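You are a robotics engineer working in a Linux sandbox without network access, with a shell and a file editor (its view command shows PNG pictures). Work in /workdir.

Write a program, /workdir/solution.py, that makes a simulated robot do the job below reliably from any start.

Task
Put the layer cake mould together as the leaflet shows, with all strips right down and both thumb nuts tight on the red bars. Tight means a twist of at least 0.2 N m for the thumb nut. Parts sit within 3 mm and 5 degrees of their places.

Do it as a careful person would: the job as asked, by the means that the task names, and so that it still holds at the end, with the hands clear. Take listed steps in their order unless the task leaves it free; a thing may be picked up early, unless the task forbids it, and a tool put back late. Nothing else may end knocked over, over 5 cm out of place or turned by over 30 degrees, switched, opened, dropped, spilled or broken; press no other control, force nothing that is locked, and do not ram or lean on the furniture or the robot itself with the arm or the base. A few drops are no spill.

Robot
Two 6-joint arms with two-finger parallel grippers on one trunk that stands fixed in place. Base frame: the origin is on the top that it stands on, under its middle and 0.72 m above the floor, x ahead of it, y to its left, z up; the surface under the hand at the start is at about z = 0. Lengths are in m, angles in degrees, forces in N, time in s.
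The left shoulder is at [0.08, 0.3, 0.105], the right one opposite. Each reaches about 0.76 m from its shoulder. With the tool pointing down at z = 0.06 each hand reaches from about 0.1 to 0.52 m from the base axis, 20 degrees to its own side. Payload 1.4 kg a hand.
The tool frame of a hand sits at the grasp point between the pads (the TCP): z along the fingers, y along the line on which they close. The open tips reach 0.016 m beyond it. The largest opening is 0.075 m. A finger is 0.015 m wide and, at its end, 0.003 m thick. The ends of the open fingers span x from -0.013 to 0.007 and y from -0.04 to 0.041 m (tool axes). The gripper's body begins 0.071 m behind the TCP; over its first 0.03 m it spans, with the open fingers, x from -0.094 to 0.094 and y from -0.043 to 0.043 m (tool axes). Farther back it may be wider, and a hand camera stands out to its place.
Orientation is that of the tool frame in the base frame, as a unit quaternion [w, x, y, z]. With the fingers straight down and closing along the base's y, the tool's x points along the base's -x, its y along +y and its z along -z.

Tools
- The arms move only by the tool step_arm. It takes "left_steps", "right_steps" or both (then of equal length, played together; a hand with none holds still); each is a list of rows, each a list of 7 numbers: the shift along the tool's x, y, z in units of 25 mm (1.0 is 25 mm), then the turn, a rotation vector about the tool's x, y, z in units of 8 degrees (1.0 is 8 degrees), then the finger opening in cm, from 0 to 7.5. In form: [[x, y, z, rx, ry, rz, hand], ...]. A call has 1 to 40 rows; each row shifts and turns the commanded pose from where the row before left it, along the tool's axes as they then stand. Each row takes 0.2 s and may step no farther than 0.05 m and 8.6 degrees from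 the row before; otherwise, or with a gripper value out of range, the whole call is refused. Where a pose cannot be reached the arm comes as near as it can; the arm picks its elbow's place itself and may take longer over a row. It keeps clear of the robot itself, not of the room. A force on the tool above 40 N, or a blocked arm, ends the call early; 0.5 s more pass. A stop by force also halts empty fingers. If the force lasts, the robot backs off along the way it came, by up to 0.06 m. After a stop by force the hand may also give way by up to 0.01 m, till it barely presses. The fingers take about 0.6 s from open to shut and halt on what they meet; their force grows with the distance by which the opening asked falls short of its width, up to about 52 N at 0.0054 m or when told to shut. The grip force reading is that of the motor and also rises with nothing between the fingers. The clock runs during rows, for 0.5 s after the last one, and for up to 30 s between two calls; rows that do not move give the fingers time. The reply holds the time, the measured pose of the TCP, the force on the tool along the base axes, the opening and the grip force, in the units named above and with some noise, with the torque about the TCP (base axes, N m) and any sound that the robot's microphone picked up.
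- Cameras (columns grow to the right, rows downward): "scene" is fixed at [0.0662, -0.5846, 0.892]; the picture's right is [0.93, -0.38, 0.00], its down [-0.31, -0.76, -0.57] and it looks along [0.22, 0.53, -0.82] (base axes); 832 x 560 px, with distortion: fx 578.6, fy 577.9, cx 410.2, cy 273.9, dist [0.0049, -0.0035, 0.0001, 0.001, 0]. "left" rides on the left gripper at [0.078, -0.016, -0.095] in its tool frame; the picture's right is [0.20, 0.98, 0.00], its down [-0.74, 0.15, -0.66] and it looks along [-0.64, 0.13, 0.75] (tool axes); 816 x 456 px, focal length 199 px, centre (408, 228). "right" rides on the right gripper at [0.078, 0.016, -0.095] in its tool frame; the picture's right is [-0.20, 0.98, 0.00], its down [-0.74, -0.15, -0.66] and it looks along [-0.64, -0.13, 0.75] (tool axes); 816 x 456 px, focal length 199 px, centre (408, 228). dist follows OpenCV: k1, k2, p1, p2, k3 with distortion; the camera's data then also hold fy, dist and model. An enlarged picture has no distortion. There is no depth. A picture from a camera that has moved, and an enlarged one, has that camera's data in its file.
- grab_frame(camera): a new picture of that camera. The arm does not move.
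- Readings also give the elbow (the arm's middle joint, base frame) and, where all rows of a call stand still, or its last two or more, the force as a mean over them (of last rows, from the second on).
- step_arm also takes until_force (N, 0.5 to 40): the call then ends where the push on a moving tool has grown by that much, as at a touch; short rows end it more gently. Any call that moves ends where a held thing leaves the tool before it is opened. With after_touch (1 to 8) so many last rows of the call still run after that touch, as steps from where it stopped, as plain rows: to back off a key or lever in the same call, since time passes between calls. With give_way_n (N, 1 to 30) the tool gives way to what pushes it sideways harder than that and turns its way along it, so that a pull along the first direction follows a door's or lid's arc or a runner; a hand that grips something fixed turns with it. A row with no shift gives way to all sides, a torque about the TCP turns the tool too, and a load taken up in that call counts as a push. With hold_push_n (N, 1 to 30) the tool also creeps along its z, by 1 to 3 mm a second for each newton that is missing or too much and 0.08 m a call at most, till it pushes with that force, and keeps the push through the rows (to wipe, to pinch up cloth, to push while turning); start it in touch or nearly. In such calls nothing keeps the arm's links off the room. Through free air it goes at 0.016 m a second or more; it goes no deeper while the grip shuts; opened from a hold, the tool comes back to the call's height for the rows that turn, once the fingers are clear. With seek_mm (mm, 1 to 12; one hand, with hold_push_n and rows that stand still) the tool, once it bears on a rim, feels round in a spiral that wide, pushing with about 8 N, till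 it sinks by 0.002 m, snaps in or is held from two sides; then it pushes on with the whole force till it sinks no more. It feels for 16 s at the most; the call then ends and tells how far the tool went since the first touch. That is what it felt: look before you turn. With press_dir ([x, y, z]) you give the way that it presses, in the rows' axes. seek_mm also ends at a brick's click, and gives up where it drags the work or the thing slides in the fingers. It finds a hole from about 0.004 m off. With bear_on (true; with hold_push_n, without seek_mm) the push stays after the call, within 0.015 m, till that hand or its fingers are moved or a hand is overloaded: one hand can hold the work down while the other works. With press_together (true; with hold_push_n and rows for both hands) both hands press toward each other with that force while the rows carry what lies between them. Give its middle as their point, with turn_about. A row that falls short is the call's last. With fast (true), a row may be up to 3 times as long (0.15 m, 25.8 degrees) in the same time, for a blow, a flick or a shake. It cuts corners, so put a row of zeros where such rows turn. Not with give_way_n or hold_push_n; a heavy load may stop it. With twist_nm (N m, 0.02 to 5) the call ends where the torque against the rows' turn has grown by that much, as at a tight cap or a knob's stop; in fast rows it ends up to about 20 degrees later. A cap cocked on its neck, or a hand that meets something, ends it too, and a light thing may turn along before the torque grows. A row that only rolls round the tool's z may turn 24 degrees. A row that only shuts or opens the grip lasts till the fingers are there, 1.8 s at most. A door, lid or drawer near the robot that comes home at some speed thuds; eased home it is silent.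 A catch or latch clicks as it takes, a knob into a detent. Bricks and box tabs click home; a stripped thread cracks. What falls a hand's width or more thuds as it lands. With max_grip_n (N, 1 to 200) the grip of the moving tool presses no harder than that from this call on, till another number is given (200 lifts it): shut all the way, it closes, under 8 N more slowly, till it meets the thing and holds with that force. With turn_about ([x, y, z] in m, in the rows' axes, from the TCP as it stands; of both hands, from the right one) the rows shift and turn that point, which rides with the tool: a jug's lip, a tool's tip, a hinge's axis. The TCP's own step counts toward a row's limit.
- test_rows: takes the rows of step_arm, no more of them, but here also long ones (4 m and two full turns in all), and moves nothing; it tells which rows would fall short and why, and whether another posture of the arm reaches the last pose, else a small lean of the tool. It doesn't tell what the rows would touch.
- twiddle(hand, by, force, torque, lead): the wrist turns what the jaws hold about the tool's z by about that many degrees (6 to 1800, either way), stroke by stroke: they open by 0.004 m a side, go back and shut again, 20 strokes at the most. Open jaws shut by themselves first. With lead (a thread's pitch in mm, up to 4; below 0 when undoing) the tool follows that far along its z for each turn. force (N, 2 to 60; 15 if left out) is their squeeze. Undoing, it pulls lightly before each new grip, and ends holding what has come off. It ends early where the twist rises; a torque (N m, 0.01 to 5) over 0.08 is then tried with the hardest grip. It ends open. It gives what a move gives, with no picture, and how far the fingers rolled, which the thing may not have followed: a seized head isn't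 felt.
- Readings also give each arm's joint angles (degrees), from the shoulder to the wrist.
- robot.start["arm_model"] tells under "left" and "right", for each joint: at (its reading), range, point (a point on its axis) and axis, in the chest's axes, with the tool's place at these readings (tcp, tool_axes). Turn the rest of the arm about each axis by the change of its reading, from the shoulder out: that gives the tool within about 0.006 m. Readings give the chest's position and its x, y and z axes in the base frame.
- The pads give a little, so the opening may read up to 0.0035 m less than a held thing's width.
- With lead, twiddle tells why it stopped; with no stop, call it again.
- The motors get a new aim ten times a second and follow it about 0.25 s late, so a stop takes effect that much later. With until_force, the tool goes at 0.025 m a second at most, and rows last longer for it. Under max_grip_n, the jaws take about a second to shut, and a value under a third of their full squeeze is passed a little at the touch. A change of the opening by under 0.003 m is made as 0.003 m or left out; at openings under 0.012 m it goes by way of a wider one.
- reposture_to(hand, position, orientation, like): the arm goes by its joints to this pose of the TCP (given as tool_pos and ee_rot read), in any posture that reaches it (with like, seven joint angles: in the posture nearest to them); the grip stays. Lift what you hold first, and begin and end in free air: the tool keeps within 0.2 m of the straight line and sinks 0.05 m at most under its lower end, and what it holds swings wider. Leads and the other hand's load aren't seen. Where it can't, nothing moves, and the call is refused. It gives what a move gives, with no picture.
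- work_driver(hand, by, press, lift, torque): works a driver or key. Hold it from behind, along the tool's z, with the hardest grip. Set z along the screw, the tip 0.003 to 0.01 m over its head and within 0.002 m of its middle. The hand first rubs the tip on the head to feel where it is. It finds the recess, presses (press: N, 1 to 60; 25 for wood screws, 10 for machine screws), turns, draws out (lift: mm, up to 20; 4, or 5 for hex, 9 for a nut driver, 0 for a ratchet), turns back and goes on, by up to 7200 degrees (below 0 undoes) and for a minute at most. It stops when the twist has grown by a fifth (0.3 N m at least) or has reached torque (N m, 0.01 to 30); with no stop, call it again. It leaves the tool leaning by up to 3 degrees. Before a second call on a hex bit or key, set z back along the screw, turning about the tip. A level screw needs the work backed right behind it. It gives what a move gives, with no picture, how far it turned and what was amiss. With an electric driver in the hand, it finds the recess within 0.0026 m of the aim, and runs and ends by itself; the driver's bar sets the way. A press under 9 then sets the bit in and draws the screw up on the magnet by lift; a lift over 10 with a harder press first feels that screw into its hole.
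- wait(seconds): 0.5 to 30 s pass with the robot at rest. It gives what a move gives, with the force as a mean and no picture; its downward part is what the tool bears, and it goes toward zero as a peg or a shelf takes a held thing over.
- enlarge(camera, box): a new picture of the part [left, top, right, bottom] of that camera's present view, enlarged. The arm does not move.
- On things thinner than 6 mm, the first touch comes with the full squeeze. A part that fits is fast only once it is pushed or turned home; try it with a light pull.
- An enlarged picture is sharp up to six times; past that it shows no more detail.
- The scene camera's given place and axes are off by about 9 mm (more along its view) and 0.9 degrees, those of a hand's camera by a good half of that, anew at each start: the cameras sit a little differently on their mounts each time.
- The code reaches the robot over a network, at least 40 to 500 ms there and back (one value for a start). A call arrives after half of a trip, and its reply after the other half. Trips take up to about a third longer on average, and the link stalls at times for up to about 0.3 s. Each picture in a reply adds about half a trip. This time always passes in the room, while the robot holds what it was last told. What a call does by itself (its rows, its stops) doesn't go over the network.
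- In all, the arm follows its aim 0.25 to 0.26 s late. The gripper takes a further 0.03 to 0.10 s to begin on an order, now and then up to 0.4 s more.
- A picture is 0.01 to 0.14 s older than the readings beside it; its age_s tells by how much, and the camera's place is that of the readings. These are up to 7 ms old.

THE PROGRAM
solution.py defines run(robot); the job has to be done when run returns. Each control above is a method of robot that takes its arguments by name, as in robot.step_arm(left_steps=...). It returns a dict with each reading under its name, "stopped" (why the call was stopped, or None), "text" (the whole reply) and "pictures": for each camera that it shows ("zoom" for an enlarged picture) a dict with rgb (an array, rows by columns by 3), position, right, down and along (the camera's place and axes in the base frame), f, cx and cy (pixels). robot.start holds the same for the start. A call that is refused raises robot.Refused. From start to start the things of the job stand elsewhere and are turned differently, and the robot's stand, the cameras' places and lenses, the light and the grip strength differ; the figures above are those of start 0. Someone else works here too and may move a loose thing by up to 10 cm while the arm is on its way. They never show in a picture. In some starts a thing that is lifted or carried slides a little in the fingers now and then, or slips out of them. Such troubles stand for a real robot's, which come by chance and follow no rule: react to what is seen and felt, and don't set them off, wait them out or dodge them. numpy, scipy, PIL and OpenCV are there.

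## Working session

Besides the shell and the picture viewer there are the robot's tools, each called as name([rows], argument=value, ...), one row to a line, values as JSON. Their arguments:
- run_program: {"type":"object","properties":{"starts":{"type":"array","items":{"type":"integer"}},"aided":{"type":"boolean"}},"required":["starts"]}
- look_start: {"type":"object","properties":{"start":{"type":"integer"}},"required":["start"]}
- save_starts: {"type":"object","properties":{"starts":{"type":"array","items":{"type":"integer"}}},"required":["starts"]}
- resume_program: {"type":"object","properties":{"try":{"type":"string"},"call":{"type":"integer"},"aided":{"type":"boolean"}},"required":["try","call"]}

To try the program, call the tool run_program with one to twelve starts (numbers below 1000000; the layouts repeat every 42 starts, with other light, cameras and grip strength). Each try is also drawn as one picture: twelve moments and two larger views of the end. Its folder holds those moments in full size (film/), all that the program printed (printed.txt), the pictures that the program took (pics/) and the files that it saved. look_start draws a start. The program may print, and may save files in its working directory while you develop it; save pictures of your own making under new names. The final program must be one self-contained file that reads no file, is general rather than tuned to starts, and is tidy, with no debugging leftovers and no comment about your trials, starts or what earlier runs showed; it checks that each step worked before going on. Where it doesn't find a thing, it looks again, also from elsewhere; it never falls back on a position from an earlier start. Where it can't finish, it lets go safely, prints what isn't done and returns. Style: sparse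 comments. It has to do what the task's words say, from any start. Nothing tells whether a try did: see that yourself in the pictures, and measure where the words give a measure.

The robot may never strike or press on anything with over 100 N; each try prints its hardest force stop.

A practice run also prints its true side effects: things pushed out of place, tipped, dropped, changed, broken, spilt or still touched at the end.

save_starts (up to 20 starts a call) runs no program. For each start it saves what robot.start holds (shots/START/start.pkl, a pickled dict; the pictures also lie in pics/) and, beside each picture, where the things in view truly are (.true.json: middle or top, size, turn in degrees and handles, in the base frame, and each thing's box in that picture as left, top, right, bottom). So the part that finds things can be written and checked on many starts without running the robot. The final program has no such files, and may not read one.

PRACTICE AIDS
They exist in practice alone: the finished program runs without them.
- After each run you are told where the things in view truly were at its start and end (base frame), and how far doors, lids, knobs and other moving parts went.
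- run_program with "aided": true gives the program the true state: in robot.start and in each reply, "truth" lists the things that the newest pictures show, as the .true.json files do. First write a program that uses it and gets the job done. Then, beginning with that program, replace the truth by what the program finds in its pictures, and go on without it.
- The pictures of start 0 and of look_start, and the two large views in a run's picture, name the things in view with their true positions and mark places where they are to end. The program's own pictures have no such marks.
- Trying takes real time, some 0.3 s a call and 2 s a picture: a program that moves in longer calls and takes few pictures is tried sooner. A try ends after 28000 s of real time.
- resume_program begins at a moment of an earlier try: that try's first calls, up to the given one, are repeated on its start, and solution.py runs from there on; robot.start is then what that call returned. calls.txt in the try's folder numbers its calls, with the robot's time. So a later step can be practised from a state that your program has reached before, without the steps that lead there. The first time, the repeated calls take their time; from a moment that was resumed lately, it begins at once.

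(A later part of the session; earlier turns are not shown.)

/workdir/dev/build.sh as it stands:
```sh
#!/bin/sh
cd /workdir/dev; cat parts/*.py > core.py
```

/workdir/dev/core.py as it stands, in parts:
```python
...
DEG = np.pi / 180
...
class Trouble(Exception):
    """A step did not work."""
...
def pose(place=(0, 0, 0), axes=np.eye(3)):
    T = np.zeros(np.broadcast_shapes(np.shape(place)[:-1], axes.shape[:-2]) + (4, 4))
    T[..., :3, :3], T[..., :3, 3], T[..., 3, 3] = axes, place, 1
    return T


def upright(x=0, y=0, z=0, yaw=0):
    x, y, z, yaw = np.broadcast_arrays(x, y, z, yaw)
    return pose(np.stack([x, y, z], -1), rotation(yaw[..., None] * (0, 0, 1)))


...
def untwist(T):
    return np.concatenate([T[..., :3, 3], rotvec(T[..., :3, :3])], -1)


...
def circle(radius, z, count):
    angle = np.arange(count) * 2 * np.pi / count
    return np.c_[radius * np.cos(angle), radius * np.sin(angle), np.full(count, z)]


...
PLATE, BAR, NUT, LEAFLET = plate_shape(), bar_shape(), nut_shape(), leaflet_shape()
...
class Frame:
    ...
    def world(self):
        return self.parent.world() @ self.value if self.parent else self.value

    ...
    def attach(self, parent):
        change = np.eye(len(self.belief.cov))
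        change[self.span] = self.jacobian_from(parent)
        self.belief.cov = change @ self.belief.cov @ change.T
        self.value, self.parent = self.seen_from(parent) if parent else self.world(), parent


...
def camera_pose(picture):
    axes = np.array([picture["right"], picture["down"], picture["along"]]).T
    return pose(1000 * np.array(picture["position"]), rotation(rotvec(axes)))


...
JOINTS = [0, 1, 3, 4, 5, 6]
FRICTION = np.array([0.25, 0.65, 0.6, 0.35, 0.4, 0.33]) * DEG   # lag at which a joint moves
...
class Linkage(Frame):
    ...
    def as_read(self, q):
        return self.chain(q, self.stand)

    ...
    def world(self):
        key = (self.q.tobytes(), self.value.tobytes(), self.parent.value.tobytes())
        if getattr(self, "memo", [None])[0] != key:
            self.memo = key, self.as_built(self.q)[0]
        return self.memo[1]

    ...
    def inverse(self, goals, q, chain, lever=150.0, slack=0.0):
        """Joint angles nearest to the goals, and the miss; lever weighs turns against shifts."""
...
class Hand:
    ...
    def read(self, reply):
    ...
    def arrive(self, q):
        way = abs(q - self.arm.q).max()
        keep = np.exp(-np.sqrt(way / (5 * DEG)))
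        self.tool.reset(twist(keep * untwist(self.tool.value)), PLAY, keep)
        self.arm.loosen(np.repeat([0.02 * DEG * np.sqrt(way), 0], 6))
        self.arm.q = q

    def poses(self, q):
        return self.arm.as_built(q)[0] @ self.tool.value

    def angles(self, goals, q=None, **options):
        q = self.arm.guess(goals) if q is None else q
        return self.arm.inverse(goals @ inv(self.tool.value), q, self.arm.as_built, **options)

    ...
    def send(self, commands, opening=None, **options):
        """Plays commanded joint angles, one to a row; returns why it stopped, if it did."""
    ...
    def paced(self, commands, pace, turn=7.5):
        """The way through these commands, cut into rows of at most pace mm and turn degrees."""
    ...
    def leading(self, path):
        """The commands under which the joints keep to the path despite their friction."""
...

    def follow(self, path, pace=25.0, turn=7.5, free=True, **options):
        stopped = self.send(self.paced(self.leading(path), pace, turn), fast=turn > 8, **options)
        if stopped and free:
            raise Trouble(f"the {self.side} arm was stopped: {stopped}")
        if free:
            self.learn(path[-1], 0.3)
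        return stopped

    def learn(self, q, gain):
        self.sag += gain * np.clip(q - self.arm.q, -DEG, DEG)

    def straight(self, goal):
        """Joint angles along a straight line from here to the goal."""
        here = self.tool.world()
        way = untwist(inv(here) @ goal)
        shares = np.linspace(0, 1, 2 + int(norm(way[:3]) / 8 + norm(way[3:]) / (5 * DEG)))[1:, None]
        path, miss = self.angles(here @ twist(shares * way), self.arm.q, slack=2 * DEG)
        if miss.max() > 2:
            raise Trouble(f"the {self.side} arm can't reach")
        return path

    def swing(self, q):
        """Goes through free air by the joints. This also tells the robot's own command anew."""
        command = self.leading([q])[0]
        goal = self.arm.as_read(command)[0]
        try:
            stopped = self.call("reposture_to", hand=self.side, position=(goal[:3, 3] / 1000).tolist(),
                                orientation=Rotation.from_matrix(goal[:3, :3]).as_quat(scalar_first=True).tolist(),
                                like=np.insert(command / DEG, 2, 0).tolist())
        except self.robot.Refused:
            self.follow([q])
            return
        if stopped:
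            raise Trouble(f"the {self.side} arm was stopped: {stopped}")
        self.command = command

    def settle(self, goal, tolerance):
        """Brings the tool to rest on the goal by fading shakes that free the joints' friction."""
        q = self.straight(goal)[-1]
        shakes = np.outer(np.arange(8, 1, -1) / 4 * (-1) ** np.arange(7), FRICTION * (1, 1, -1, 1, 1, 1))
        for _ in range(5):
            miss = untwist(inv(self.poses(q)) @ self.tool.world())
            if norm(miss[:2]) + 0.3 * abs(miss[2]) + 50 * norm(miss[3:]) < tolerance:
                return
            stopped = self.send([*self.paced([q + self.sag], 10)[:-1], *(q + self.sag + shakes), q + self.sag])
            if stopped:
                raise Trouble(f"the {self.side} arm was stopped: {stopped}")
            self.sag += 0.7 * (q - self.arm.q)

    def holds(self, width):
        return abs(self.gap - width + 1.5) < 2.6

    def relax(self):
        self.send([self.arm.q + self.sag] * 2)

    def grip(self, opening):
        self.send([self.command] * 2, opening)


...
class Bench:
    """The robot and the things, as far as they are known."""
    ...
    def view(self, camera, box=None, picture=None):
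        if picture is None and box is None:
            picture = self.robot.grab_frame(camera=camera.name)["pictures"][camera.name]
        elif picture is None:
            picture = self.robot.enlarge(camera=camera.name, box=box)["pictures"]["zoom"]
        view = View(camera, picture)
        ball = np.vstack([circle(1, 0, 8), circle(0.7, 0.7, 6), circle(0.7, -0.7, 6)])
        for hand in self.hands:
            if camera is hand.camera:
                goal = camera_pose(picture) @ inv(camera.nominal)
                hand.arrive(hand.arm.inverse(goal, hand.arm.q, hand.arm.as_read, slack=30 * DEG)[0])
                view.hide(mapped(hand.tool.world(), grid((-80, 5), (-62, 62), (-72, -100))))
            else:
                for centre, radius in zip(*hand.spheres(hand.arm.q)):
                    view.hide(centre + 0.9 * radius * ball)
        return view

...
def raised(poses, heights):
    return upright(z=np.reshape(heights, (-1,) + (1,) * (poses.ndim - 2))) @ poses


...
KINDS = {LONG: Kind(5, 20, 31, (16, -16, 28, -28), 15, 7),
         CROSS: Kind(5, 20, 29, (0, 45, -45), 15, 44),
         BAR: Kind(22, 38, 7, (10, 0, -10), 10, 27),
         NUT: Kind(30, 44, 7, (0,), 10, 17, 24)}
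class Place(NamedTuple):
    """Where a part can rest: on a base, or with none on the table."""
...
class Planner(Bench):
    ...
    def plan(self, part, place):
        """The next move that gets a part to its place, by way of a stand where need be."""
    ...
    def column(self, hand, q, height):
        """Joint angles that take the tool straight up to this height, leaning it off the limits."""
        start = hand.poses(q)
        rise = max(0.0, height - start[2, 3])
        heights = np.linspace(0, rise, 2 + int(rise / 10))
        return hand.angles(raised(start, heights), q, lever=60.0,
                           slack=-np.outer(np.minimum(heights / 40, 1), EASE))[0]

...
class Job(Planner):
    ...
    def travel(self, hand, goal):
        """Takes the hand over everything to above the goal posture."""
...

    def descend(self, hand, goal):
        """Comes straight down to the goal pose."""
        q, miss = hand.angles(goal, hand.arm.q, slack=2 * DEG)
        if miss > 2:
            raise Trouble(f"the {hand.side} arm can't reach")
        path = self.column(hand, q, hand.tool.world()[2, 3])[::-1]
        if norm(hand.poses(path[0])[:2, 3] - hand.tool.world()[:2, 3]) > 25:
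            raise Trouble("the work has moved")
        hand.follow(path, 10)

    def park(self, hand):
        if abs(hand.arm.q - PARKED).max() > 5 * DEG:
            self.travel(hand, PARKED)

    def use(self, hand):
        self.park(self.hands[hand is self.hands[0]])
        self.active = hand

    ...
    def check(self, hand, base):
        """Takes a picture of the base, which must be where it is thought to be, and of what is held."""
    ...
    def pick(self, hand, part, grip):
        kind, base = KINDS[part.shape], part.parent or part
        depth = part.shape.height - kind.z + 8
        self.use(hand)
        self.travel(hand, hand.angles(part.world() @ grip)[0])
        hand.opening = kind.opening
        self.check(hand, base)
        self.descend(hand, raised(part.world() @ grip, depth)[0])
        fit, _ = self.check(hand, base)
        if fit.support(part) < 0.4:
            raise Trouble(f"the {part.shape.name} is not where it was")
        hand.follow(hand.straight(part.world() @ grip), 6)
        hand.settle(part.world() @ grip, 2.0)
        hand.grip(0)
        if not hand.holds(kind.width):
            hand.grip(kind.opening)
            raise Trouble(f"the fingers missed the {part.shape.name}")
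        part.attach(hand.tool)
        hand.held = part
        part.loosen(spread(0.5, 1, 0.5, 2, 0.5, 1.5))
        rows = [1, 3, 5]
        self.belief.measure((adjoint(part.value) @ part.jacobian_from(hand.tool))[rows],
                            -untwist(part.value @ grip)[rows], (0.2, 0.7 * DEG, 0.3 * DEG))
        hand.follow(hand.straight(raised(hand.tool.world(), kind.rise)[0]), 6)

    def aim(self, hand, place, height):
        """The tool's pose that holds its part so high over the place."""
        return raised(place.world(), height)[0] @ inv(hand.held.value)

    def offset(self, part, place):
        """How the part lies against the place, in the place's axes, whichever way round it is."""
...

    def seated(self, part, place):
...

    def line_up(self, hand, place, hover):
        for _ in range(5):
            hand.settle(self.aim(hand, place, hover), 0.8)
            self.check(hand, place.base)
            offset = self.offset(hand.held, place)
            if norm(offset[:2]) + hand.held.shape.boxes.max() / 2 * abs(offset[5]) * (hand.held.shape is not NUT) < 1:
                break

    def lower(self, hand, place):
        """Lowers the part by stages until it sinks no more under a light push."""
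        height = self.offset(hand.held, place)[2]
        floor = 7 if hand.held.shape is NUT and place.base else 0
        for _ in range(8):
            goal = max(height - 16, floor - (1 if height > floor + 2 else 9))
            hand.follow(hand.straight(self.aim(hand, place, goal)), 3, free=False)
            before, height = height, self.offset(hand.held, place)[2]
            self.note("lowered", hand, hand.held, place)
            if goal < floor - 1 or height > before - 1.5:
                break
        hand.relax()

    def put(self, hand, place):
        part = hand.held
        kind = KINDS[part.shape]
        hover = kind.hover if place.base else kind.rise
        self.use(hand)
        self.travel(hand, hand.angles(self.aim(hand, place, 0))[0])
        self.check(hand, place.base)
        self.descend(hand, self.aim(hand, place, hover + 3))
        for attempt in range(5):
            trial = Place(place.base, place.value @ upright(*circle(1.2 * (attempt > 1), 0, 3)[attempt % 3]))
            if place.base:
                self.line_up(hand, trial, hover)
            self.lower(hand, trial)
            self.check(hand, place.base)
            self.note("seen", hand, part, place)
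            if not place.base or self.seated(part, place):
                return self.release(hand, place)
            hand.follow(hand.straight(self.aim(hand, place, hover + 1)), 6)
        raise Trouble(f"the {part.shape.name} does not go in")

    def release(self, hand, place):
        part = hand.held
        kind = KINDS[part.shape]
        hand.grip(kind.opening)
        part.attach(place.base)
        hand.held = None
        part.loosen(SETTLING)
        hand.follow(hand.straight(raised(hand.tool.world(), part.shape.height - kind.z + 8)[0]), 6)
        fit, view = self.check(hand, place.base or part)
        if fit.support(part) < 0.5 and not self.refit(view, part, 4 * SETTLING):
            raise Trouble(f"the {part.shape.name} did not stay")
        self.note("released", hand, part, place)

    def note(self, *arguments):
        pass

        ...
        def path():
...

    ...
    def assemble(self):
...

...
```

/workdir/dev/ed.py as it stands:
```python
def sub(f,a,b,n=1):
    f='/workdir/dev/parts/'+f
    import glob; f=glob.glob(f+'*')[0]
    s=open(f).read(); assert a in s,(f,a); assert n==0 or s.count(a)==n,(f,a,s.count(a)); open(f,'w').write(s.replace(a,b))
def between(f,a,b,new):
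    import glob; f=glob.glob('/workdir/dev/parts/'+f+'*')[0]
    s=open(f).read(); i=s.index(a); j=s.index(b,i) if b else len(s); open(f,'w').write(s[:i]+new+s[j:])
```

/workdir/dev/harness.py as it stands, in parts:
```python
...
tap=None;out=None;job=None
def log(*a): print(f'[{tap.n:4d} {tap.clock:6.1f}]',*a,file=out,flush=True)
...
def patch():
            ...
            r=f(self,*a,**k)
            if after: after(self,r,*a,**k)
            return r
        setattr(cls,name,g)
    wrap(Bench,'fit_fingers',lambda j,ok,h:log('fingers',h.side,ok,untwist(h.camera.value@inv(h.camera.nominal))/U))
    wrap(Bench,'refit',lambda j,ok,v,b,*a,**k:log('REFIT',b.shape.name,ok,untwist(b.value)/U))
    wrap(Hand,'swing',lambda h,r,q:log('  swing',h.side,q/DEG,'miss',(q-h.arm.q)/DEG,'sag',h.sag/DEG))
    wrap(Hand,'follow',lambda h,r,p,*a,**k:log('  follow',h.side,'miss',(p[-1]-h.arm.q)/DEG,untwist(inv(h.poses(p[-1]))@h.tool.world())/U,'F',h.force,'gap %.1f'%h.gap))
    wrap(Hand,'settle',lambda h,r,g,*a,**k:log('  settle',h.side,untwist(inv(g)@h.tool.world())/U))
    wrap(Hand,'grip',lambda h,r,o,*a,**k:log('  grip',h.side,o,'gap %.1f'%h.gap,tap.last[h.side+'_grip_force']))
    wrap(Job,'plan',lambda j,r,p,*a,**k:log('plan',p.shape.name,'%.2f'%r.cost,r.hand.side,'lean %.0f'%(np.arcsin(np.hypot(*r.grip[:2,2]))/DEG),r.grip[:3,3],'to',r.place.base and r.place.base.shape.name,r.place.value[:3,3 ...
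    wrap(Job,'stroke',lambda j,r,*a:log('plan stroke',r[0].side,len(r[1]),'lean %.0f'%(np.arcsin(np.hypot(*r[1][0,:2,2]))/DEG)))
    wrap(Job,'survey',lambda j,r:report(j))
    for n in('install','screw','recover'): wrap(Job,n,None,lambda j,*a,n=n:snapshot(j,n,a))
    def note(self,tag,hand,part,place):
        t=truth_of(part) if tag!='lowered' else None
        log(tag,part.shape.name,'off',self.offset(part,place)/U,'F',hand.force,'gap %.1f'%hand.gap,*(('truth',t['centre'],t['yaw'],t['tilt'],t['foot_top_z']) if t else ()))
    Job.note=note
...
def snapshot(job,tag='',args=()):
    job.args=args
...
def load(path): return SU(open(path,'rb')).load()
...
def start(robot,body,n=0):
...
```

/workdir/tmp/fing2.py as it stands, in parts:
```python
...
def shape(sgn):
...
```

run_program(starts=[4])

```text
start 4: the program ran to its end; ended at 106 s after 61 calls; force stops 0; side effects: none; picture: runs/027_start4/film.png
truly, at the start (base frame, m): mould base plate middle [0.242, -0.046, 0.039], turned 10.0 degrees; long mould strip middle [0.243, 0.264, 0.031], turned -84.0 degrees; long mould strip middle [0.283, 0.268, 0.031], turned -84.0 degrees; long mould strip middle [0.322, 0.272, 0.031], turned -84.0 degrees; long mould strip middle [0.362, 0.276, 0.031], turned -84.0 degrees; cross mould strip middle [0.237, -0.35, 0.029], turned -78.0 degrees; cross mould strip middle [0.276, -0.341, 0.029], turned -78.0 degrees; cross mould strip middle [0.315, -0.333, 0.029], turned -78.0 degrees; clamp bar middle [0.394, -0.304, 0.008], turned -91.0 degrees; clamp bar middle [0.456, -0.298, 0.008], turned 72.0 degrees; thumb nut middle [0.5, 0.038, 0.008], turned -10.0 degrees; thumb nut middle [0.434, 0.266, 0.008], turned -130.0 degrees; long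 strip holder middle [0.302, 0.27, 0.011], turned -84.0 degrees; cross strip holder middle [0.276, -0.341, 0.011], turned -78.0 degrees; sieve middle [0.67, -0.49, 0.046], turned -100.0 degrees; leaflet middle [0.664, -0.055, 0.133], turned -93.0 degrees
truly, at the end (base frame, m): mould base plate middle [0.242, -0.046, 0.039], turned 10.0 degrees; long mould strip middle [0.243, 0.264, 0.031], turned -84.0 degrees; long mould strip middle [0.283, 0.268, 0.031], turned -84.0 degrees; long mould strip middle [0.322, 0.272, 0.031], turned -84.0 degrees; long mould strip middle [0.362, 0.276, 0.031], turned -84.0 degrees; cross mould strip middle [0.276, -0.341, 0.029], turned -78.0 degrees; cross mould strip middle [0.315, -0.333, 0.029], turned -78.0 degrees; clamp bar middle [0.394, -0.304, 0.008], turned -91.0 degrees; clamp bar middle [0.456, -0.298, 0.008], turned 72.0 degrees; thumb nut middle [0.5, 0.038, 0.008], turned -10.0 degrees; thumb nut middle [0.434, 0.266, 0.008], turned -130.0 degrees; cross strip holder middle [0.276, -0.341, 0.011], turned -78.0 degrees; sieve middle [0.67, -0.49, 0.046], turned -100.0 degrees; leaflet middle [0.664, -0.055, 0.133], turned -93.0 degrees; long strip holder middle [0.302, 0.27, 0.011], turned -84.0 degrees
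           ~~~~~~~~~~~~^^
Refused: row 1 steps farther than a row can; nothing moved

calls 60 pics 0 clock 105.7 real 59 cpu 1
```

```bash
cd /workdir/runs; grep -v follow 027_start4/log.txt | cut -c1-200
```

```text
[   0    0.0] goal [58.76 42.54 52.33 80.   89.8  68.96] 6.23832076798586
[   1    1.6]   swing left [58.76 42.54 52.33 80.   89.8  68.96] miss [-0.23  0.13 -0.05  0.93  0.3   0.16] sag [0. 0. 0. 0. 0. 0.]
[   3    4.4] start [-0.01  0.06  0.01  0.09  0.15  0.04] [-0.32  0.55  0.57 -0.2  -0.08 -0.05]
[   5    7.2] start [-0.01  0.24  0.05  0.04 -0.   -0.06] [ 0.09  0.59  2.02 -0.31  0.12  0.05]
[   5    7.2] q1 [58.91 42.23 50.72 78.18 88.39 69.17]
[   8   14.6] pairs [ 0.   -0.23  0.2   0.13 -0.09 -0.06] [ 0.67  1.01 -1.01 -0.06  0.12  0.06]
[  12   34.5] shakes in 2 calls [-0.07  0.56 -0.27  0.26  0.18 -0.16] [-0.88  0.94  3.12 -0.58  0.02  0.09]
[  24   59.5] shakes in 10 calls [-0.1   0.53 -0.71  0.66  0.2  -0.21] [-1.17  1.    0.99 -0.52 -0.02  0.11]
[  41   74.0] still calls [-0.02  0.87 -0.55  0.32  0.35 -0.16] [-1.14  0.47  4.46 -0.73 -0.1   0.14]
[  59  104.9] updown [0.12 0.39 0.06 0.07 0.34 0.14] [ 0.3   0.81  3.41 -0.61 -0.12 -0.02]
[  60  105.7]   swing left [60.76 44.54 54.33 82.   91.8  70.96] miss [-0.05  0.09  0.11 -0.29 -0.2  -0.14] sag [0. 0. 0. 0. 0. 0.]
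[  60  105.7] REFUSED step_arm row 1 steps farther than a row can; nothing moved
[  60  105.7] EXCEPTION Traceback (most recent call last):
  File "/workdir/dev/harness.py", line 106, in start
    try: body(tap)
         ~~~~^^^^^
  File "solution.py", line 26, in body
    h.swing(q0+2*DEG);centre('swing')
                      ~~~~~~^^^^^^^^^
  File "solution.py", line 11, in centre
    h.send([q0+s*1.5*DEG*np.array([1,-1,1,-1,1,1])]*2+[q0+s*.7*DEG*np.array([1,-1,1,-1,1,1]),q0]);m=m+(A.q-q0)/2
    ~~~~~~^^^^^^^^^^^^^^^^^^^^^^^^^^^^^^^^^^^^^^^^^^^^^^^^^^^^^^^^^^^^^^^^^^^^^^^^^^^^^^^^^^^^^^^
  File "/workdir/dev/core.py", line 724, in send
    stopped = self.call("step_arm", **{self.side + "_steps": rows.tolist()}, **options)
  File "/workdir/dev/core.py", line 710, in call
    reply = getattr(self.robot, control)(**arguments)
  File "/workdir/dev/harness.py", line 24, in call
    try: r=f(**k)
           ~^^^^^
           ~~~~~~~~~~~~^^
Refused: row 1 steps farther than a row can; nothing moved
```

```bash
cd /workdir/dev; cat > /tmp/e.py <<'E'
from ed import *
sub('e','''        self.command = command

''','''        self.command, self.sag = command - self.sag, np.zeros(6)

''')
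sub('e','''        command = self.leading([q])[0]
        goal =''','''        command = self.leading([q])[0] - self.sag
        goal =''')
sub('e','self.command, self.sag = command - self.sag, np.zeros(6)','self.command, self.sag = command, np.zeros(6)')
E
PYTHONPATH=/workdir/dev python /tmp/e.py; ./build.sh
cat > /workdir/solution.py <<'E'
import sys,pickle; sys.path.insert(0,'/workdir/dev')
import harness as H
from core import *
def body(robot):
    job=H.load('/workdir/runs/024_start4/state0054.pkl')
    part,place=job.args;m=job.plan(part,place);hand=m.hand;place=m.place
    job.pick(hand,part,m.grip)
    job.travel(hand, hand.angles(job.aim(hand, place, 0))[0])
    job.check(hand, place.base)
    job.descend(hand, job.aim(hand, place, 15))
    job.check(hand, place.base)
    H.snapshot(job,'hover',(part,place))
    def tell(tag):
        job.note(tag+' read',hand,part,place);job.check(hand,place.base);job.note(tag+' SEEN',hand,part,place)
    for pace in (3,3,1,1,.5,.5):
        hand.settle(job.aim(hand,place,10),3);tell('hover')
        hand.follow(hand.straight(job.aim(hand,place,-1)),pace,free=False);tell('down %.1f'%pace)
        hand.follow(hand.straight(job.aim(hand,place,10)),3)
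def run(robot): H.start(robot,body,54)
E
```

```text
(no output)
```

resume_program(try="024_start4", call=54, aided=true)

```text
start 4: the program ran to its end; ended at 134 s after 43 calls; force stops 0; side effects: chan long is still touched; picture: runs/028_start4/film.png
truly, at the start (base frame, m): mould base plate middle [0.242, -0.046, 0.039], turned 10.0 degrees; long mould strip middle [0.243, 0.264, 0.031], turned -84.0 degrees; long mould strip middle [0.283, 0.268, 0.031], turned -84.0 degrees; long mould strip middle [0.322, 0.272, 0.031], turned -84.0 degrees; long mould strip middle [0.362, 0.276, 0.031], turned -84.0 degrees; cross mould strip middle [0.237, -0.35, 0.029], turned -78.0 degrees; cross mould strip middle [0.276, -0.341, 0.029], turned -78.0 degrees; cross mould strip middle [0.315, -0.333, 0.029], turned -78.0 degrees; clamp bar middle [0.394, -0.304, 0.008], turned -91.0 degrees; clamp bar middle [0.456, -0.298, 0.008], turned 72.0 degrees; thumb nut middle [0.5, 0.038, 0.008], turned -10.0 degrees; thumb nut middle [0.434, 0.266, 0.008], turned -130.0 degrees; long strip holder middle [0.302, 0.27, 0.011], turned -84.0 degrees; cross strip holder middle [0.276, -0.341, 0.011], turned -78.0 degrees; sieve middle [0.67, -0.49, 0.046], turned -100.0 degrees; leaflet middle [0.664, -0.055, 0.133], turned -93.0 degrees
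truly, at the end (base frame, m): mould base plate middle [0.242, -0.046, 0.039], turned 10.0 degrees; long mould strip middle [0.243, 0.264, 0.031], turned -84.0 degrees; long mould strip middle [0.282, 0.268, 0.031], turned -84.0 degrees; long mould strip middle [0.322, 0.272, 0.031], turned -84.0 degrees; long mould strip middle [0.255, -0.112, 0.039], turned -170.0 degrees; cross mould strip middle [0.237, -0.35, 0.029], turned -78.0 degrees; cross mould strip middle [0.276, -0.341, 0.029], turned -78.0 degrees; cross mould strip middle [0.315, -0.333, 0.029], turned -78.0 degrees; clamp bar middle [0.394, -0.304, 0.008], turned -91.0 degrees; clamp bar middle [0.456, -0.298, 0.008], turned 72.0 degrees; thumb nut middle [0.5, 0.038, 0.008], turned -10.0 degrees; thumb nut middle [0.434, 0.266, 0.008], turned -130.0 degrees; cross strip holder middle [0.276, -0.341, 0.011], turned -78.0 degrees; long strip holder middle [0.302, 0.27, 0.011], turned -84.0 degrees; leaflet middle [0.664, -0.055, 0.133], turned -93.0 degrees
calls 97 pics 16 clock 134.4 real 85 cpu 7
```

```bash
cd /workdir/runs; grep -E "read|SEEN|SNAP|settle|EXC|Error" 028_start4/log.txt | cut -c1-200
```

```text
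[  62   74.5]   settle left [ 0.77 -0.99  1.1   0.38  0.14 -0.08]
[  70   84.6] SNAPSHOT hover
[  72   89.5]   settle left [-0.31  0.09  1.13  0.06 -0.05  0.01]
[  72   89.5] hover read long strip off [ 0.35  0.06  8.86 -0.06 -0.05 -0.01] F [-1.4  2.1 -2. ] gap 4.2 truth [0.253, -0.11, 0.045] -169.0 1 [0.023, 0.068]
[  73   89.5] hover SEEN long strip off [ 1.34 -1.54  8.23 -0.2  -0.14  0.11] F [-1.4  2.1 -2. ] gap 4.2 truth [0.254, -0.111, 0.041] -170.0 0 [0.018, 0.063]
[  74   91.8] down 3.0 read long strip off [-1.63 -0.81  2.46 -0.19  0.11  0.18] F [ 2.  -8.   6.2] gap 4.2 truth [0.254, -0.111, 0.041] -170.0 0 [0.018, 0.063]
[  75   91.8] down 3.0 SEEN long strip off [ 0.32 -2.12  2.51 -0.29  0.15  0.11] F [ 2.  -8.   6.2] gap 4.2 truth [0.255, -0.111, 0.035] -170.0 0 [0.013, 0.057]
[  76   94.0]   settle left [ 1.23  0.57  0.07 -0.    0.08 -0.11]
[  76   94.0] hover read long strip off [-1.29  0.55  9.96  0.    0.08  0.11] F [-1.   5.  -2.4] gap 4.2 truth [0.255, -0.111, 0.035] -170.0 0 [0.013, 0.057]
[  77   94.0] hover SEEN long strip off [ 0.02 -0.36  9.59 -0.02  0.22  0.12] F [-1.   5.  -2.4] gap 4.2 truth [0.255, -0.112, 0.042] -170.0 0 [0.02, 0.064]
[  78   96.3] down 3.0 read long strip off [-1.05 -0.52  2.21  0.03  0.06  0.08] F [ 0.4 -3.5  3.3] gap 4.2 truth [0.255, -0.112, 0.042] -170.0 0 [0.02, 0.064]
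[  79   96.3] down 3.0 SEEN long strip off [-0.11 -2.04  2.37  0.01  0.27  0.05] F [ 0.4 -3.5  3.3] gap 4.2 truth [0.255, -0.111, 0.035] -170.0 0 [0.013, 0.057]
[  81  100.7]   settle left [ 0.52  0.74 -0.69 -0.22  0.01  0.02]
[  81  100.7] hover read long strip off [-0.52  0.92 10.7   0.22  0.01 -0.02] F [ 2.2 -6.9  1.8] gap 4.2 truth [0.255, -0.111, 0.035] -170.0 0 [0.013, 0.057]
[  82  100.7] hover SEEN long strip off [ 0.18 -0.84 10.4   0.17 -0.04  0.09] F [ 2.2 -6.9  1.8] gap 4.2 truth [0.255, -0.112, 0.043] -170.0 0 [0.02, 0.065]
[  83  105.6] down 1.0 read long strip off [-0.85 -1.32  2.15 -0.    0.18  0.03] F [ 0.3 -1.5  3.6] gap 4.2 truth [0.255, -0.112, 0.043] -170.0 0 [0.02, 0.065]
[  84  105.6] down 1.0 SEEN long strip off [-0.32 -2.72  2.26 -0.04  0.28  0.06] F [ 0.3 -1.5  3.6] gap 4.2 truth [0.255, -0.11, 0.035] -170.0 0 [0.013, 0.057]
[  85  107.8]   settle left [ 1.52 -0.2  -0.3  -0.17 -0.06 -0.12]
[  85  107.8] hover read long strip off [-1.47 -0.09 10.29  0.17 -0.06  0.12] F [-1.6  6.4 -2.6] gap 4.2 truth [0.255, -0.11, 0.035] -170.0 0 [0.013, 0.057]
[  86  107.8] hover SEEN long strip off [ 0.04 -0.91 10.58  0.22 -0.16  0.08] F [-1.6  6.4 -2.6] gap 4.2 truth [0.255, -0.111, 0.043] -170.0 0 [0.021, 0.066]
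[  87  112.1] down 1.0 read long strip off [-0.72 -1.56  2.23 -0.16  0.14 -0.05] F [ 0.8 -2.9  4.3] gap 4.2 truth [0.255, -0.111, 0.043] -170.0 0 [0.021, 0.066]
[  88  112.1] down 1.0 SEEN long strip off [-0.04 -3.49  2.3  -0.22  0.18  0.03] F [ 0.8 -2.9  4.3] gap 4.2 truth [0.255, -0.109, 0.035] -170.0 0 [0.013, 0.057]
[  89  114.5]   settle left [ 1.13 -1.17  0.82 -0.    0.08 -0.06]
[  89  114.5] hover read long strip off [-1.19 -1.17  9.2   0.    0.08  0.06] F [-1.7  4.5 -2.1] gap 4.2 truth [0.255, -0.109, 0.035] -170.0 0 [0.013, 0.057]
[  90  114.5] hover SEEN long strip off [-0.63 -2.37  8.86 -0.04  0.17  0.07] F [-1.7  4.5 -2.1] gap 4.2 truth [0.256, -0.11, 0.041] -170.0 0 [0.019, 0.064]
[  91  122.4] down 0.5 read long strip off [-1.47 -1.03  2.18  0.07  0.04  0.11] F [ 0.7 -3.2  4.8] gap 4.2 truth [0.256, -0.11, 0.041] -170.0 0 [0.019, 0.064]
[  92  122.4] down 0.5 SEEN long strip off [-0.59 -2.44  2.34  0.04  0.16  0.1 ] F [ 0.7 -3.2  4.8] gap 4.2 truth [0.255, -0.11, 0.035] -170.0 0 [0.013, 0.057]
[  93  124.5]   settle left [ 0.79 -0.57  1.19 -0.09  0.2   0.1 ]
[  93  124.5] hover read long strip off [-0.94 -0.46  8.86  0.09  0.2  -0.1 ] F [-0.7  5.4 -1.5] gap 4.2 truth [0.255, -0.11, 0.035] -170.0 0 [0.013, 0.057]
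[  94  124.5] hover SEEN long strip off [-0.11 -1.67  8.62  0.05  0.28 -0.02] F [-0.7  5.4 -1.5] gap 4.2 truth [0.255, -0.111, 0.041] -170.0 0 [0.019, 0.063]
[  95  132.1] down 0.5 read long strip off [-1.08  1.43 -1.46  0.42 -0.01 -0.01] F [0.  0.4 0.8] gap 4.2 truth [0.255, -0.111, 0.041] -170.0 0 [0.019, 0.063]
[  96  132.1] down 0.5 SEEN long strip off [ 0.55 -0.05 -1.19  0.31  0.03 -0.09] F [0.  0.4 0.8] gap 4.2 truth [0.255, -0.112, 0.032] -170.0 1 [0.009, 0.054]
```

```bash
cd /workdir/tmp; cat > c1.py <<'E'
from d1 import *
for i in (4,8,1):
    s=pickle.load(open(f'/workdir/shots/{i}/start.pkl','rb'))
    np.set_printoptions(precision=4)
    for side in('left','right'):
        m=s['arm_model'][side];p=s['pictures'][side]
        print(i,side,'tcp',np.array(m['tcp'])+s['chest position'],s[side+'_tool_pos'],s[side+'_ee_rot'],'cam',p['position'],p['right'])
    print(m)
E
python c1.py; cd ../runs/028_start4; ls pics | head; cat pics/$(ls pics | grep json | tail -1); tail -3 calls.txt | cut -c1-600
```

```text
4 left tcp [0.3971 0.2957 0.1212] [0.397, 0.2957, 0.1212] [-0.003, -0.001, 1.0, -0.004] cam [0.3193 0.2808 0.2168] [-0.2055  0.9787 -0.0062]
4 right tcp [ 0.3966 -0.2956  0.1247] [0.3964, -0.2955, 0.1245] [-0.01, 0.0, 1.0, 0.003] cam [ 0.3207 -0.2807  0.2225] [0.2029 0.9792 0.0026]
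{'at': [0.49, 25.46, 0.0, 73.59, 82.0, 89.63, 0.53], 'range': [[-148.0, 173.0], [-88.0, 118.0], [0.0, 0.0], [2.0, 175.0], [-88.0, 88.0], [2.0, 178.0], [-118.0, 118.0]], 'point': [[0.06, -0.3, -0.0409], [0.08, -0.2998, 0.0], [0.08, -0.2998, 0.0], [0.1935, -0.2988, 0.2384], [0.4449, -0.2967, 0.2591], [0.483, -0.2964, 0.1844], [0.4429, -0.2965, 0.1498]], 'axis': [[0.0, 0.0, 1.0], [-0.0086, 1.0, 0.0], [0.0, 0.0, 0.0], [-0.0086, 1.0, 0.0], [-0.0086, 1.0, 0.0], [-0.9998, -0.0086, 0.0184], [-0.0185, 0.0062, -0.9998]], 'slides': [False, False, False, False, False, False, False], 'tcp': [0.3965, -0.2956, 0.0196], 'tool_axes': [[-0.9998, 0.0006, 0.0185], [0.0007, 1.0, 0.0062], [-0.0185, 0.0062, -0.9998]]}
8 left tcp [0.3977 0.295  0.1077] [0.3976, 0.295, 0.1078] [-0.003, 0.001, 1.0, -0.004] cam [0.3207 0.2805 0.2034] [-0.2006  0.9796 -0.0074]
8 right tcp [ 0.3932 -0.296   0.1256] [0.3933, -0.2959, 0.1255] [-0.015, 0.0, 1.0, 0.003] cam [ 0.3175 -0.2804  0.2241] [ 0.2039  0.979  -0.0025]
{'at': [0.47, 25.28, 0.0, 73.72, 82.65, 89.71, 0.5], 'range': [[-148.0, 173.0], [-88.0, 118.0], [0.0, 0.0], [2.0, 175.0], [-88.0, 88.0], [2.0, 178.0], [-118.0, 118.0]], 'point': [[0.06, -0.3, -0.0409], [0.08, -0.2998, 0.0], [0.08, -0.2998, 0.0], [0.1927, -0.2989, 0.2388], [0.4441, -0.2968, 0.2597], [0.4814, -0.2965, 0.1846], [0.4409, -0.2967, 0.1504]], 'axis': [[0.0, 0.0, 1.0], [-0.0082, 1.0, 0.0], [0.0, 0.0, 0.0], [-0.0082, 1.0, 0.0], [-0.0082, 1.0, 0.0], [-0.9996, -0.0082, 0.0288], [-0.0288, 0.0048, -0.9996]], 'slides': [False, False, False, False, False, False, False], 'tcp': [0.3932, -0.296, 0.0207], 'tool_axes': [[-0.9996, 0.0005, 0.0288], [0.0006, 1.0, 0.0048], [-0.0288, 0.0048, -0.9996]]}
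1 left tcp [0.3963 0.2956 0.1211] [0.3963, 0.2954, 0.1213] [-0.004, 0.0, 1.0, -0.004] cam [0.3197 0.2808 0.2169] [-0.2018  0.9795 -0.0044]
1 right tcp [ 0.1603 -0.5405  0.1241] [0.1603, -0.5403, 0.1244] [-0.004, -0.001, 1.0, -0.004] cam [ 0.0826 -0.5239  0.2209] [ 0.2026  0.9793 -0.0082]
{'at': [-58.66, 1.71, 0.0, 103.15, 75.06, 90.63, -58.72], 'range': [[-148.0, 173.0], [-88.0, 118.0], [0.0, 0.0], [2.0, 175.0], [-88.0, 88.0], [2.0, 178.0], [-118.0, 118.0]], 'point': [[0.06, -0.3, -0.0409], [0.0704, -0.3171, 0.0], [0.0704, -0.3171, 0.0], [0.0745, -0.3238, 0.2639], [0.2057, -0.5392, 0.2591], [0.2263, -0.5731, 0.1851], [0.2054, -0.5396, 0.1498]], 'axis': [[0.0, 0.0, 1.0], [0.8541, 0.5201, 0.0], [0.0, 0.0, 0.0], [0.8541, 0.5201, 0.0], [0.8541, 0.5201, 0.0], [-0.5201, 0.8541, -0.0014], [-0.0087, -0.0069, -0.9999]], 'slides': [False, False, False, False, False, False, False], 'tcp': [0.1603, -0.5405, 0.0192], 'tool_axes': [[-1.0, -0.0009, 0.0087], [-0.0009, 1.0, -0.0069], [-0.0087, -0.0069, -0.9999]]}
065_right.json
065_right.png
071_left.json
071_left.png
073_left.json
073_left.png
082_left.json
082_left.png
084_left.json
084_left.png
{"position": [0.3113, -0.0814, 0.15], "right": [0.3907, -0.9202, 0.027], "down": [-0.6803, -0.2689, 0.6819], "along": [-0.6202, -0.2847, -0.731], "f": 198.8, "cx": 408.0, "cy": 228.0, "age_s": 0.051}95 132.1 s step_arm
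96 132.2 s grab_frame
97 134.4 s step_arm
```

```bash
cd /workdir/runs; sed -n '/hover read/,$p' 028_start4/log.txt | head -12 | cut -c1-200
cat > /workdir/solution.py <<'E'
import sys,pickle; sys.path.insert(0,'/workdir/dev')
import harness as H
from core import *
def body(robot):
    job=Job(robot);h=job.hands[0];A=h.arm
    for q in ([0,25,75,75,90,0],[60,40,52,78,90,-70],[60,40,52,78,90,70],[60,0,100,70,70,0],[-30,0,100,70,110,0],[20,30,60,40,90,0]):
        h.swing(np.array(q)*DEG);h.follow([np.array(q)*DEG])
        r=robot.last;T=pose(1e3*np.array(r['left_tool_pos']),Rotation.from_quat(r['left_ee_rot'],scalar_first=True).as_matrix())
        qj=np.array(r['left_joint angles'])[JOINTS]*DEG
        g=robot.grab_frame(camera='left');C=camera_pose(g['pictures']['left'])@inv(h.camera.nominal)
        H.log(q,'\n joints',untwist(inv(T)@A.as_read(qj)[0])/H.U,'\n read  ',untwist(inv(T)@A.as_read(A.q)[0])/H.U,'\n camera',untwist(inv(T)@C)/H.U,r['left_tool_pos'],g.get('left_tool_pos'))
def run(robot): H.start(robot,body)
E
```

```text
[  72   89.5] hover read long strip off [ 0.35  0.06  8.86 -0.06 -0.05 -0.01] F [-1.4  2.1 -2. ] gap 4.2 truth [0.253, -0.11, 0.045] -169.0 1 [0.023, 0.068]
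[  73   89.5]   confirm left long strip blur 4.4 sup 0.82 chi 0 moved [ 0.09 -0.   -0.1  -0.1  -0.14  0.  ] l0.82/123
[  73   89.5]   confirm left base plate blur 5.4 sup 0.85 chi 4 moved [-0.11 -0.16  0.01  0.01  0.   -0.09] b0.85/585
[  73   89.5]   held [ 14.47  -0.37 -42.83   0.22  -0.13 179.95]
[  73   89.5] hover SEEN long strip off [ 1.34 -1.54  8.23 -0.2  -0.14  0.11] F [-1.4  2.1 -2. ] gap 4.2 truth [0.254, -0.111, 0.041] -170.0 0 [0.018, 0.063]
[  74   91.8]   follow left miss [ 0.17 -0.07  0.84 -0.94 -0.14 -0.01] [ 1.59 -0.62 -3.3   0.18  0.11 -0.18] F [ 2.  -8.   6.2] gap 4.2
[  74   91.8] down 3.0 read long strip off [-1.63 -0.81  2.46 -0.19  0.11  0.18] F [ 2.  -8.   6.2] gap 4.2 truth [0.254, -0.111, 0.041] -170.0 0 [0.018, 0.063]
[  75   91.8]   confirm left long strip blur 3.8 sup 0.76 chi 0 moved [-0.04  0.02 -0.06 -0.03  0.01  0.01] l0.76/90
[  75   91.8]   confirm left base plate blur 4.6 sup 0.84 chi 2 moved [ 0.28 -0.   -0.   -0.    0.    0.12] b0.84/552
[  75   91.8]   held [ 14.51  -0.38 -42.89   0.21  -0.18 179.96]
[  75   91.8] down 3.0 SEEN long strip off [ 0.32 -2.12  2.51 -0.29  0.15  0.11] F [ 2.  -8.   6.2] gap 4.2 truth [0.255, -0.111, 0.035] -170.0 0 [0.013, 0.057]
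[  76   94.0]   follow left miss [ 0.11 -0.21  0.32 -0.1  -0.09 -0.  ] [ 1.19  0.57  0.07 -0.    0.09 -0.11] F [-1.   5.  -2.4] gap 4.2
```

run_program(starts=[4])

```text
start 4: the program ran to its end; ended at 14 s after 18 calls; force stops 0; side effects: none; picture: runs/029_start4/film.png
truly, at the start (base frame, m): mould base plate middle [0.242, -0.046, 0.039], turned 10.0 degrees; long mould strip middle [0.243, 0.264, 0.031], turned -84.0 degrees; long mould strip middle [0.283, 0.268, 0.031], turned -84.0 degrees; long mould strip middle [0.322, 0.272, 0.031], turned -84.0 degrees; long mould strip middle [0.362, 0.276, 0.031], turned -84.0 degrees; cross mould strip middle [0.237, -0.35, 0.029], turned -78.0 degrees; cross mould strip middle [0.276, -0.341, 0.029], turned -78.0 degrees; cross mould strip middle [0.315, -0.333, 0.029], turned -78.0 degrees; clamp bar middle [0.394, -0.304, 0.008], turned -91.0 degrees; clamp bar middle [0.456, -0.298, 0.008], turned 72.0 degrees; thumb nut middle [0.5, 0.038, 0.008], turned -10.0 degrees; thumb nut middle [0.434, 0.266, 0.008], turned -130.0 degrees; long strip holder middle [0.302, 0.27, 0.011], turned -84.0 degrees; cross strip holder middle [0.276, -0.341, 0.011], turned -78.0 degrees; sieve middle [0.67, -0.49, 0.046], turned -100.0 degrees; leaflet middle [0.664, -0.055, 0.133], turned -93.0 degrees
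truly, at the end (base frame, m): mould base plate middle [0.242, -0.046, 0.039], turned 10.0 degrees; long mould strip middle [0.243, 0.264, 0.031], turned -84.0 degrees; long mould strip middle [0.283, 0.268, 0.031], turned -84.0 degrees; long mould strip middle [0.322, 0.272, 0.031], turned -84.0 degrees; long mould strip middle [0.362, 0.276, 0.031], turned -84.0 degrees; cross mould strip middle [0.237, -0.35, 0.029], turned -78.0 degrees; cross mould strip middle [0.276, -0.341, 0.029], turned -78.0 degrees; cross mould strip middle [0.315, -0.333, 0.029], turned -78.0 degrees; clamp bar middle [0.394, -0.304, 0.008], turned -91.0 degrees; clamp bar middle [0.456, -0.298, 0.008], turned 72.0 degrees; thumb nut middle [0.5, 0.038, 0.008], turned -10.0 degrees; thumb nut middle [0.434, 0.266, 0.008], turned -130.0 degrees; cross strip holder middle [0.276, -0.341, 0.011], turned -78.0 degrees; leaflet middle [0.664, -0.055, 0.133], turned -93.0 degrees; sieve middle [0.67, -0.49, 0.046], turned -100.0 degrees; long strip holder middle [0.302, 0.27, 0.011], turned -84.0 degrees
calls 18 pics 6 clock 13.9 real 14 cpu 1
```

```bash
cd /workdir/runs; grep -v -E "swing|follow" 029_start4/log.txt | cut -c1-200
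```

```text
[   3    1.8] [0, 25, 75, 75, 90, 0] 
 joints [-0.25 -0.14 -0.11  0.01  0.04  0.02] 
 read   [-0.04 -0.02 -0.    0.    0.1   0.  ] 
 camera [ 0.31 -0.07 -0.24 -0.02  0.08  0.02] [0.4206, 0.3001, 0.1178] None
[   6    4.2] [60, 40, 52, 78, 90, -70] 
 joints [ 0.01  0.08  0.22  0.03 -0.06 -0.04] 
 read   [-0.    0.02  0.02  0.03 -0.07 -0.04] 
 camera [-0.63 -1.77 -0.05  0.05  0.   -0.04] [0.3279, -0.0812, 0.12] None
[   9    6.7] [60, 40, 52, 78, 90, 70] 
 joints [ 0.27 -0.19  0.03  0.04 -0.02  0.04] 
 read   [ 0.02 -0.03  0.01  0.02 -0.03  0.01] 
 camera [ 0.07 -0.18 -0.01  0.01 -0.04 -0.03] [0.2558, -0.1228, 0.119] None
[  12    8.9] [60, 0, 100, 70, 70, 0] 
 joints [ 0.04  0.13 -0.15  0.01 -0.07 -0.04] 
 read   [ 0.02  0.02 -0.03  0.02 -0.06 -0.02] 
 camera [ 0.32 -1.11 -0.03  0.05 -0.01 -0.02] [0.1445, 0.0408, 0.1511] None
[  15   11.7] [-30, 0, 100, 70, 110, 0] 
 joints [ 0.18 -0.06  0.29  0.03  0.04  0.03] 
 read   [ 0.01 -0.01  0.04  0.03 -0.03  0.02] 
 camera [-0.17  0.38  0.36  0.08  0.02  0.03] [0.2641, 0.4841, 0.1516] None
[  18   13.9] [20, 30, 60, 40, 90, 0] 
 joints [-0.   -0.08  0.21  0.03  0.03 -0.01] 
 read   [-0.02 -0.    0.04  0.02  0.03 -0.02] 
 camera [-0.17 -0.31 -0.74 -0.03  0.04  0.05] [0.581, 0.1102, 0.2075] None
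```

```bash
cd /workdir/dev; cat > /tmp/e.py <<'E'
from ed import *
sub('f','''                goal = camera_pose(picture) @ inv(camera.nominal)
                hand.arrive(hand.arm.inverse(goal, hand.arm.q, hand.arm.as_read, slack=30 * DEG)[0])
''','')
between('e','    def follow(self','    def straight(','''    def follow(self, path, pace=25.0, turn=7.5, free=True, **options):
        """Moves along joint angles; unless free, the hand may meet something on the way."""
        commands = self.paced(self.leading(path), pace, turn)
        stopped = self.send([*commands, commands[-1]], fast=turn > 8, **options)
        if free and (stopped or norm(self.miss(path[-1])[:3]) > 15):
            raise Trouble(f"the {self.side} arm was held up")
        if free:
            self.sag += 0.3 * np.clip(path[-1] - self.arm.q, -0.6 * DEG, 0.6 * DEG)
        return stopped

    def miss(self, q):
        """How the tool, or what it holds, lies off where these joint angles would put it."""
        point = self.held.value if self.held else np.eye(4)
        return untwist(inv(self.poses(q) @ point) @ self.tool.world() @ point)

''')
between('e','    def settle(self','    def holds(','''    def settle(self, goal, tolerance):
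        """Centres the tool on the goal by fading shakes that free the joints of their friction."""
        q = self.straight(goal)[-1]
        shakes = np.outer(np.arange(7, -1, -1) / 4 * (-1) ** np.arange(8), FRICTION * (1, 1, -1, 1, 1, 1))
        for _ in range(2):
            miss = self.miss(q)
            if norm(miss[:2]) + 60 * abs(miss[5]) < tolerance:
                break
            if self.send(self.paced(q + self.sag + shakes, 30, 8)[:0].tolist() + [*self.paced([q + self.sag], 10), *(q + self.sag + shakes)]):
                raise Trouble(f"the {self.side} arm was held up")
            self.sag += 0.5 * np.clip(q - self.arm.q, -0.6 * DEG, 0.6 * DEG)

''')
sub('e','self.paced(q + self.sag + shakes, 30, 8)[:0].tolist() + ','')
between('h','    def descend(self','    def park(','''    def descend(self, hand, goal):
        """Comes down from above to the goal pose."""
        q, miss = hand.angles(goal, hand.arm.q, slack=2 * DEG)
        if miss > 2:
            raise Trouble(f"the {hand.side} arm can't reach")
        if norm(hand.miss(self.column(hand, q, hand.tool.world()[2, 3])[-1])[:3]) > 20:
            self.travel(hand, q)
        hand.follow(self.column(hand, q, hand.tool.world()[2, 3])[::-1], 10)

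''')
sub('h','''        self.travel(hand, hand.angles(part.world() @ grip)[0])
''','''        self.travel(hand, hand.angles(raised(part.world() @ grip, depth)[0])[0])
''')
sub('h','''        hand.follow(hand.straight(part.world() @ grip), 6)
        hand.settle(part.world() @ grip, 2.0)
        hand.grip(0)
''','''        hand.settle(raised(part.world() @ grip, depth)[0], 3)
        path = hand.straight(part.world() @ grip)
        if hand.follow(path, 5, free=False) or norm(hand.miss(path[-1])[:3]) > 6:
            raise Trouble(f"the fingers don't get down to the {part.shape.name}")
        hand.grip(0)
''')
between('h','    def line_up(self','    def release(','''    def line_up(self, hand, place, hover):
        for _ in range(2):
            hand.settle(self.aim(hand, place, hover), 1)
            self.check(hand, place.base)
            if norm(self.offset(hand.held, place)[:2]) < 1.5:
                break

    def lower(self, hand, place):
        """Lowers the part by stages until it sinks no more under a light push."""
        height = self.offset(hand.held, place)[2]
        floor = 7 if hand.held.shape is NUT and place.base else 0
        for _ in range(8):
            goal = max(height - 16, floor - (2 if height > floor + 1 else 9))
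            hand.follow(hand.straight(self.aim(hand, place, goal)), 2.5, free=False)
            before, height = height, self.offset(hand.held, place)[2]
            self.note("lowered", hand, hand.held, place)
            if goal < floor - 2 or height > before - 1.5:
                break

    def put(self, hand, place):
        part = hand.held
        kind = KINDS[part.shape]
        hover = kind.hover if place.base else kind.rise
        self.use(hand)
        self.travel(hand, hand.angles(self.aim(hand, place, hover))[0])
        self.check(hand, place.base)
        self.descend(hand, self.aim(hand, place, hover))
        shift = np.zeros(2)
        for attempt in range(7):
            trial = Place(place.base, place.value @ upright(*shift))
            if place.base:
                self.line_up(hand, trial, hover)
            self.lower(hand, trial)
            self.check(hand, place.base)
            self.note("seen", hand, part, place)
            if not place.base or self.seated(part, place):
                return self.release(hand, place)
            miss = self.offset(part, place)[:2]
            shift = np.clip(shift - 0.5 * miss + 0.8 * (attempt > 0) * circle(1, 0, 3)[attempt % 3, :2], -1.8, 1.8)
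            hand.follow(hand.straight(self.aim(hand, place, hover + 1)), 6)
        raise Trouble(f"the {part.shape.name} does not go in")

''')
sub('h','''        hand.grip(kind.opening)
        part.attach(place.base)''','''        hand.relax()
        hand.grip(kind.opening)
        part.attach(place.base)''')
sub('g','15, 7),','15, 10),')
E
PYTHONPATH=/workdir/dev python /tmp/e.py; ./build.sh
python - <<'E'
s=open('/workdir/dev/harness.py').read()
s=s.replace("""    def note(self,tag""","""    vw=Bench.view
    def view(self,camera,box=None,picture=None):
        r=vw(self,camera,box,picture)
        for h in self.hands:
            if h.camera is camera and picture is None:
                p=next(iter(tap.last['pictures'].values()))
                e=untwist(inv(h.arm.as_read(h.arm.q)[0])@camera_pose(p)@inv(camera.nominal))/U
                if box is None and norm(e[3:])>.25: log('LATE',e)
        return r
    Bench.view=view
    def note(self,tag""")
s=s.replace("h.side,untwist(inv(g)@h.tool.world())/U))","h.side,h.miss(h.straight(g)[-1])/U))")
s=s.replace("'gap %.1f'%h.gap,tap.last[h.side+'_grip_force']","'gap %.1f'%h.gap,tap.last.get(h.side+'_grip_force')")
open('/workdir/dev/harness.py','w').write(s)
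E
cat > /workdir/solution.py <<'E'
import sys; sys.path.insert(0,'/workdir/dev')
import harness as H
from core import *
def body(robot):
    Job.screw=lambda *a:None
    Job(robot).assemble()
def run(robot): H.start(robot,body)
E
```

```text
(no output)
```

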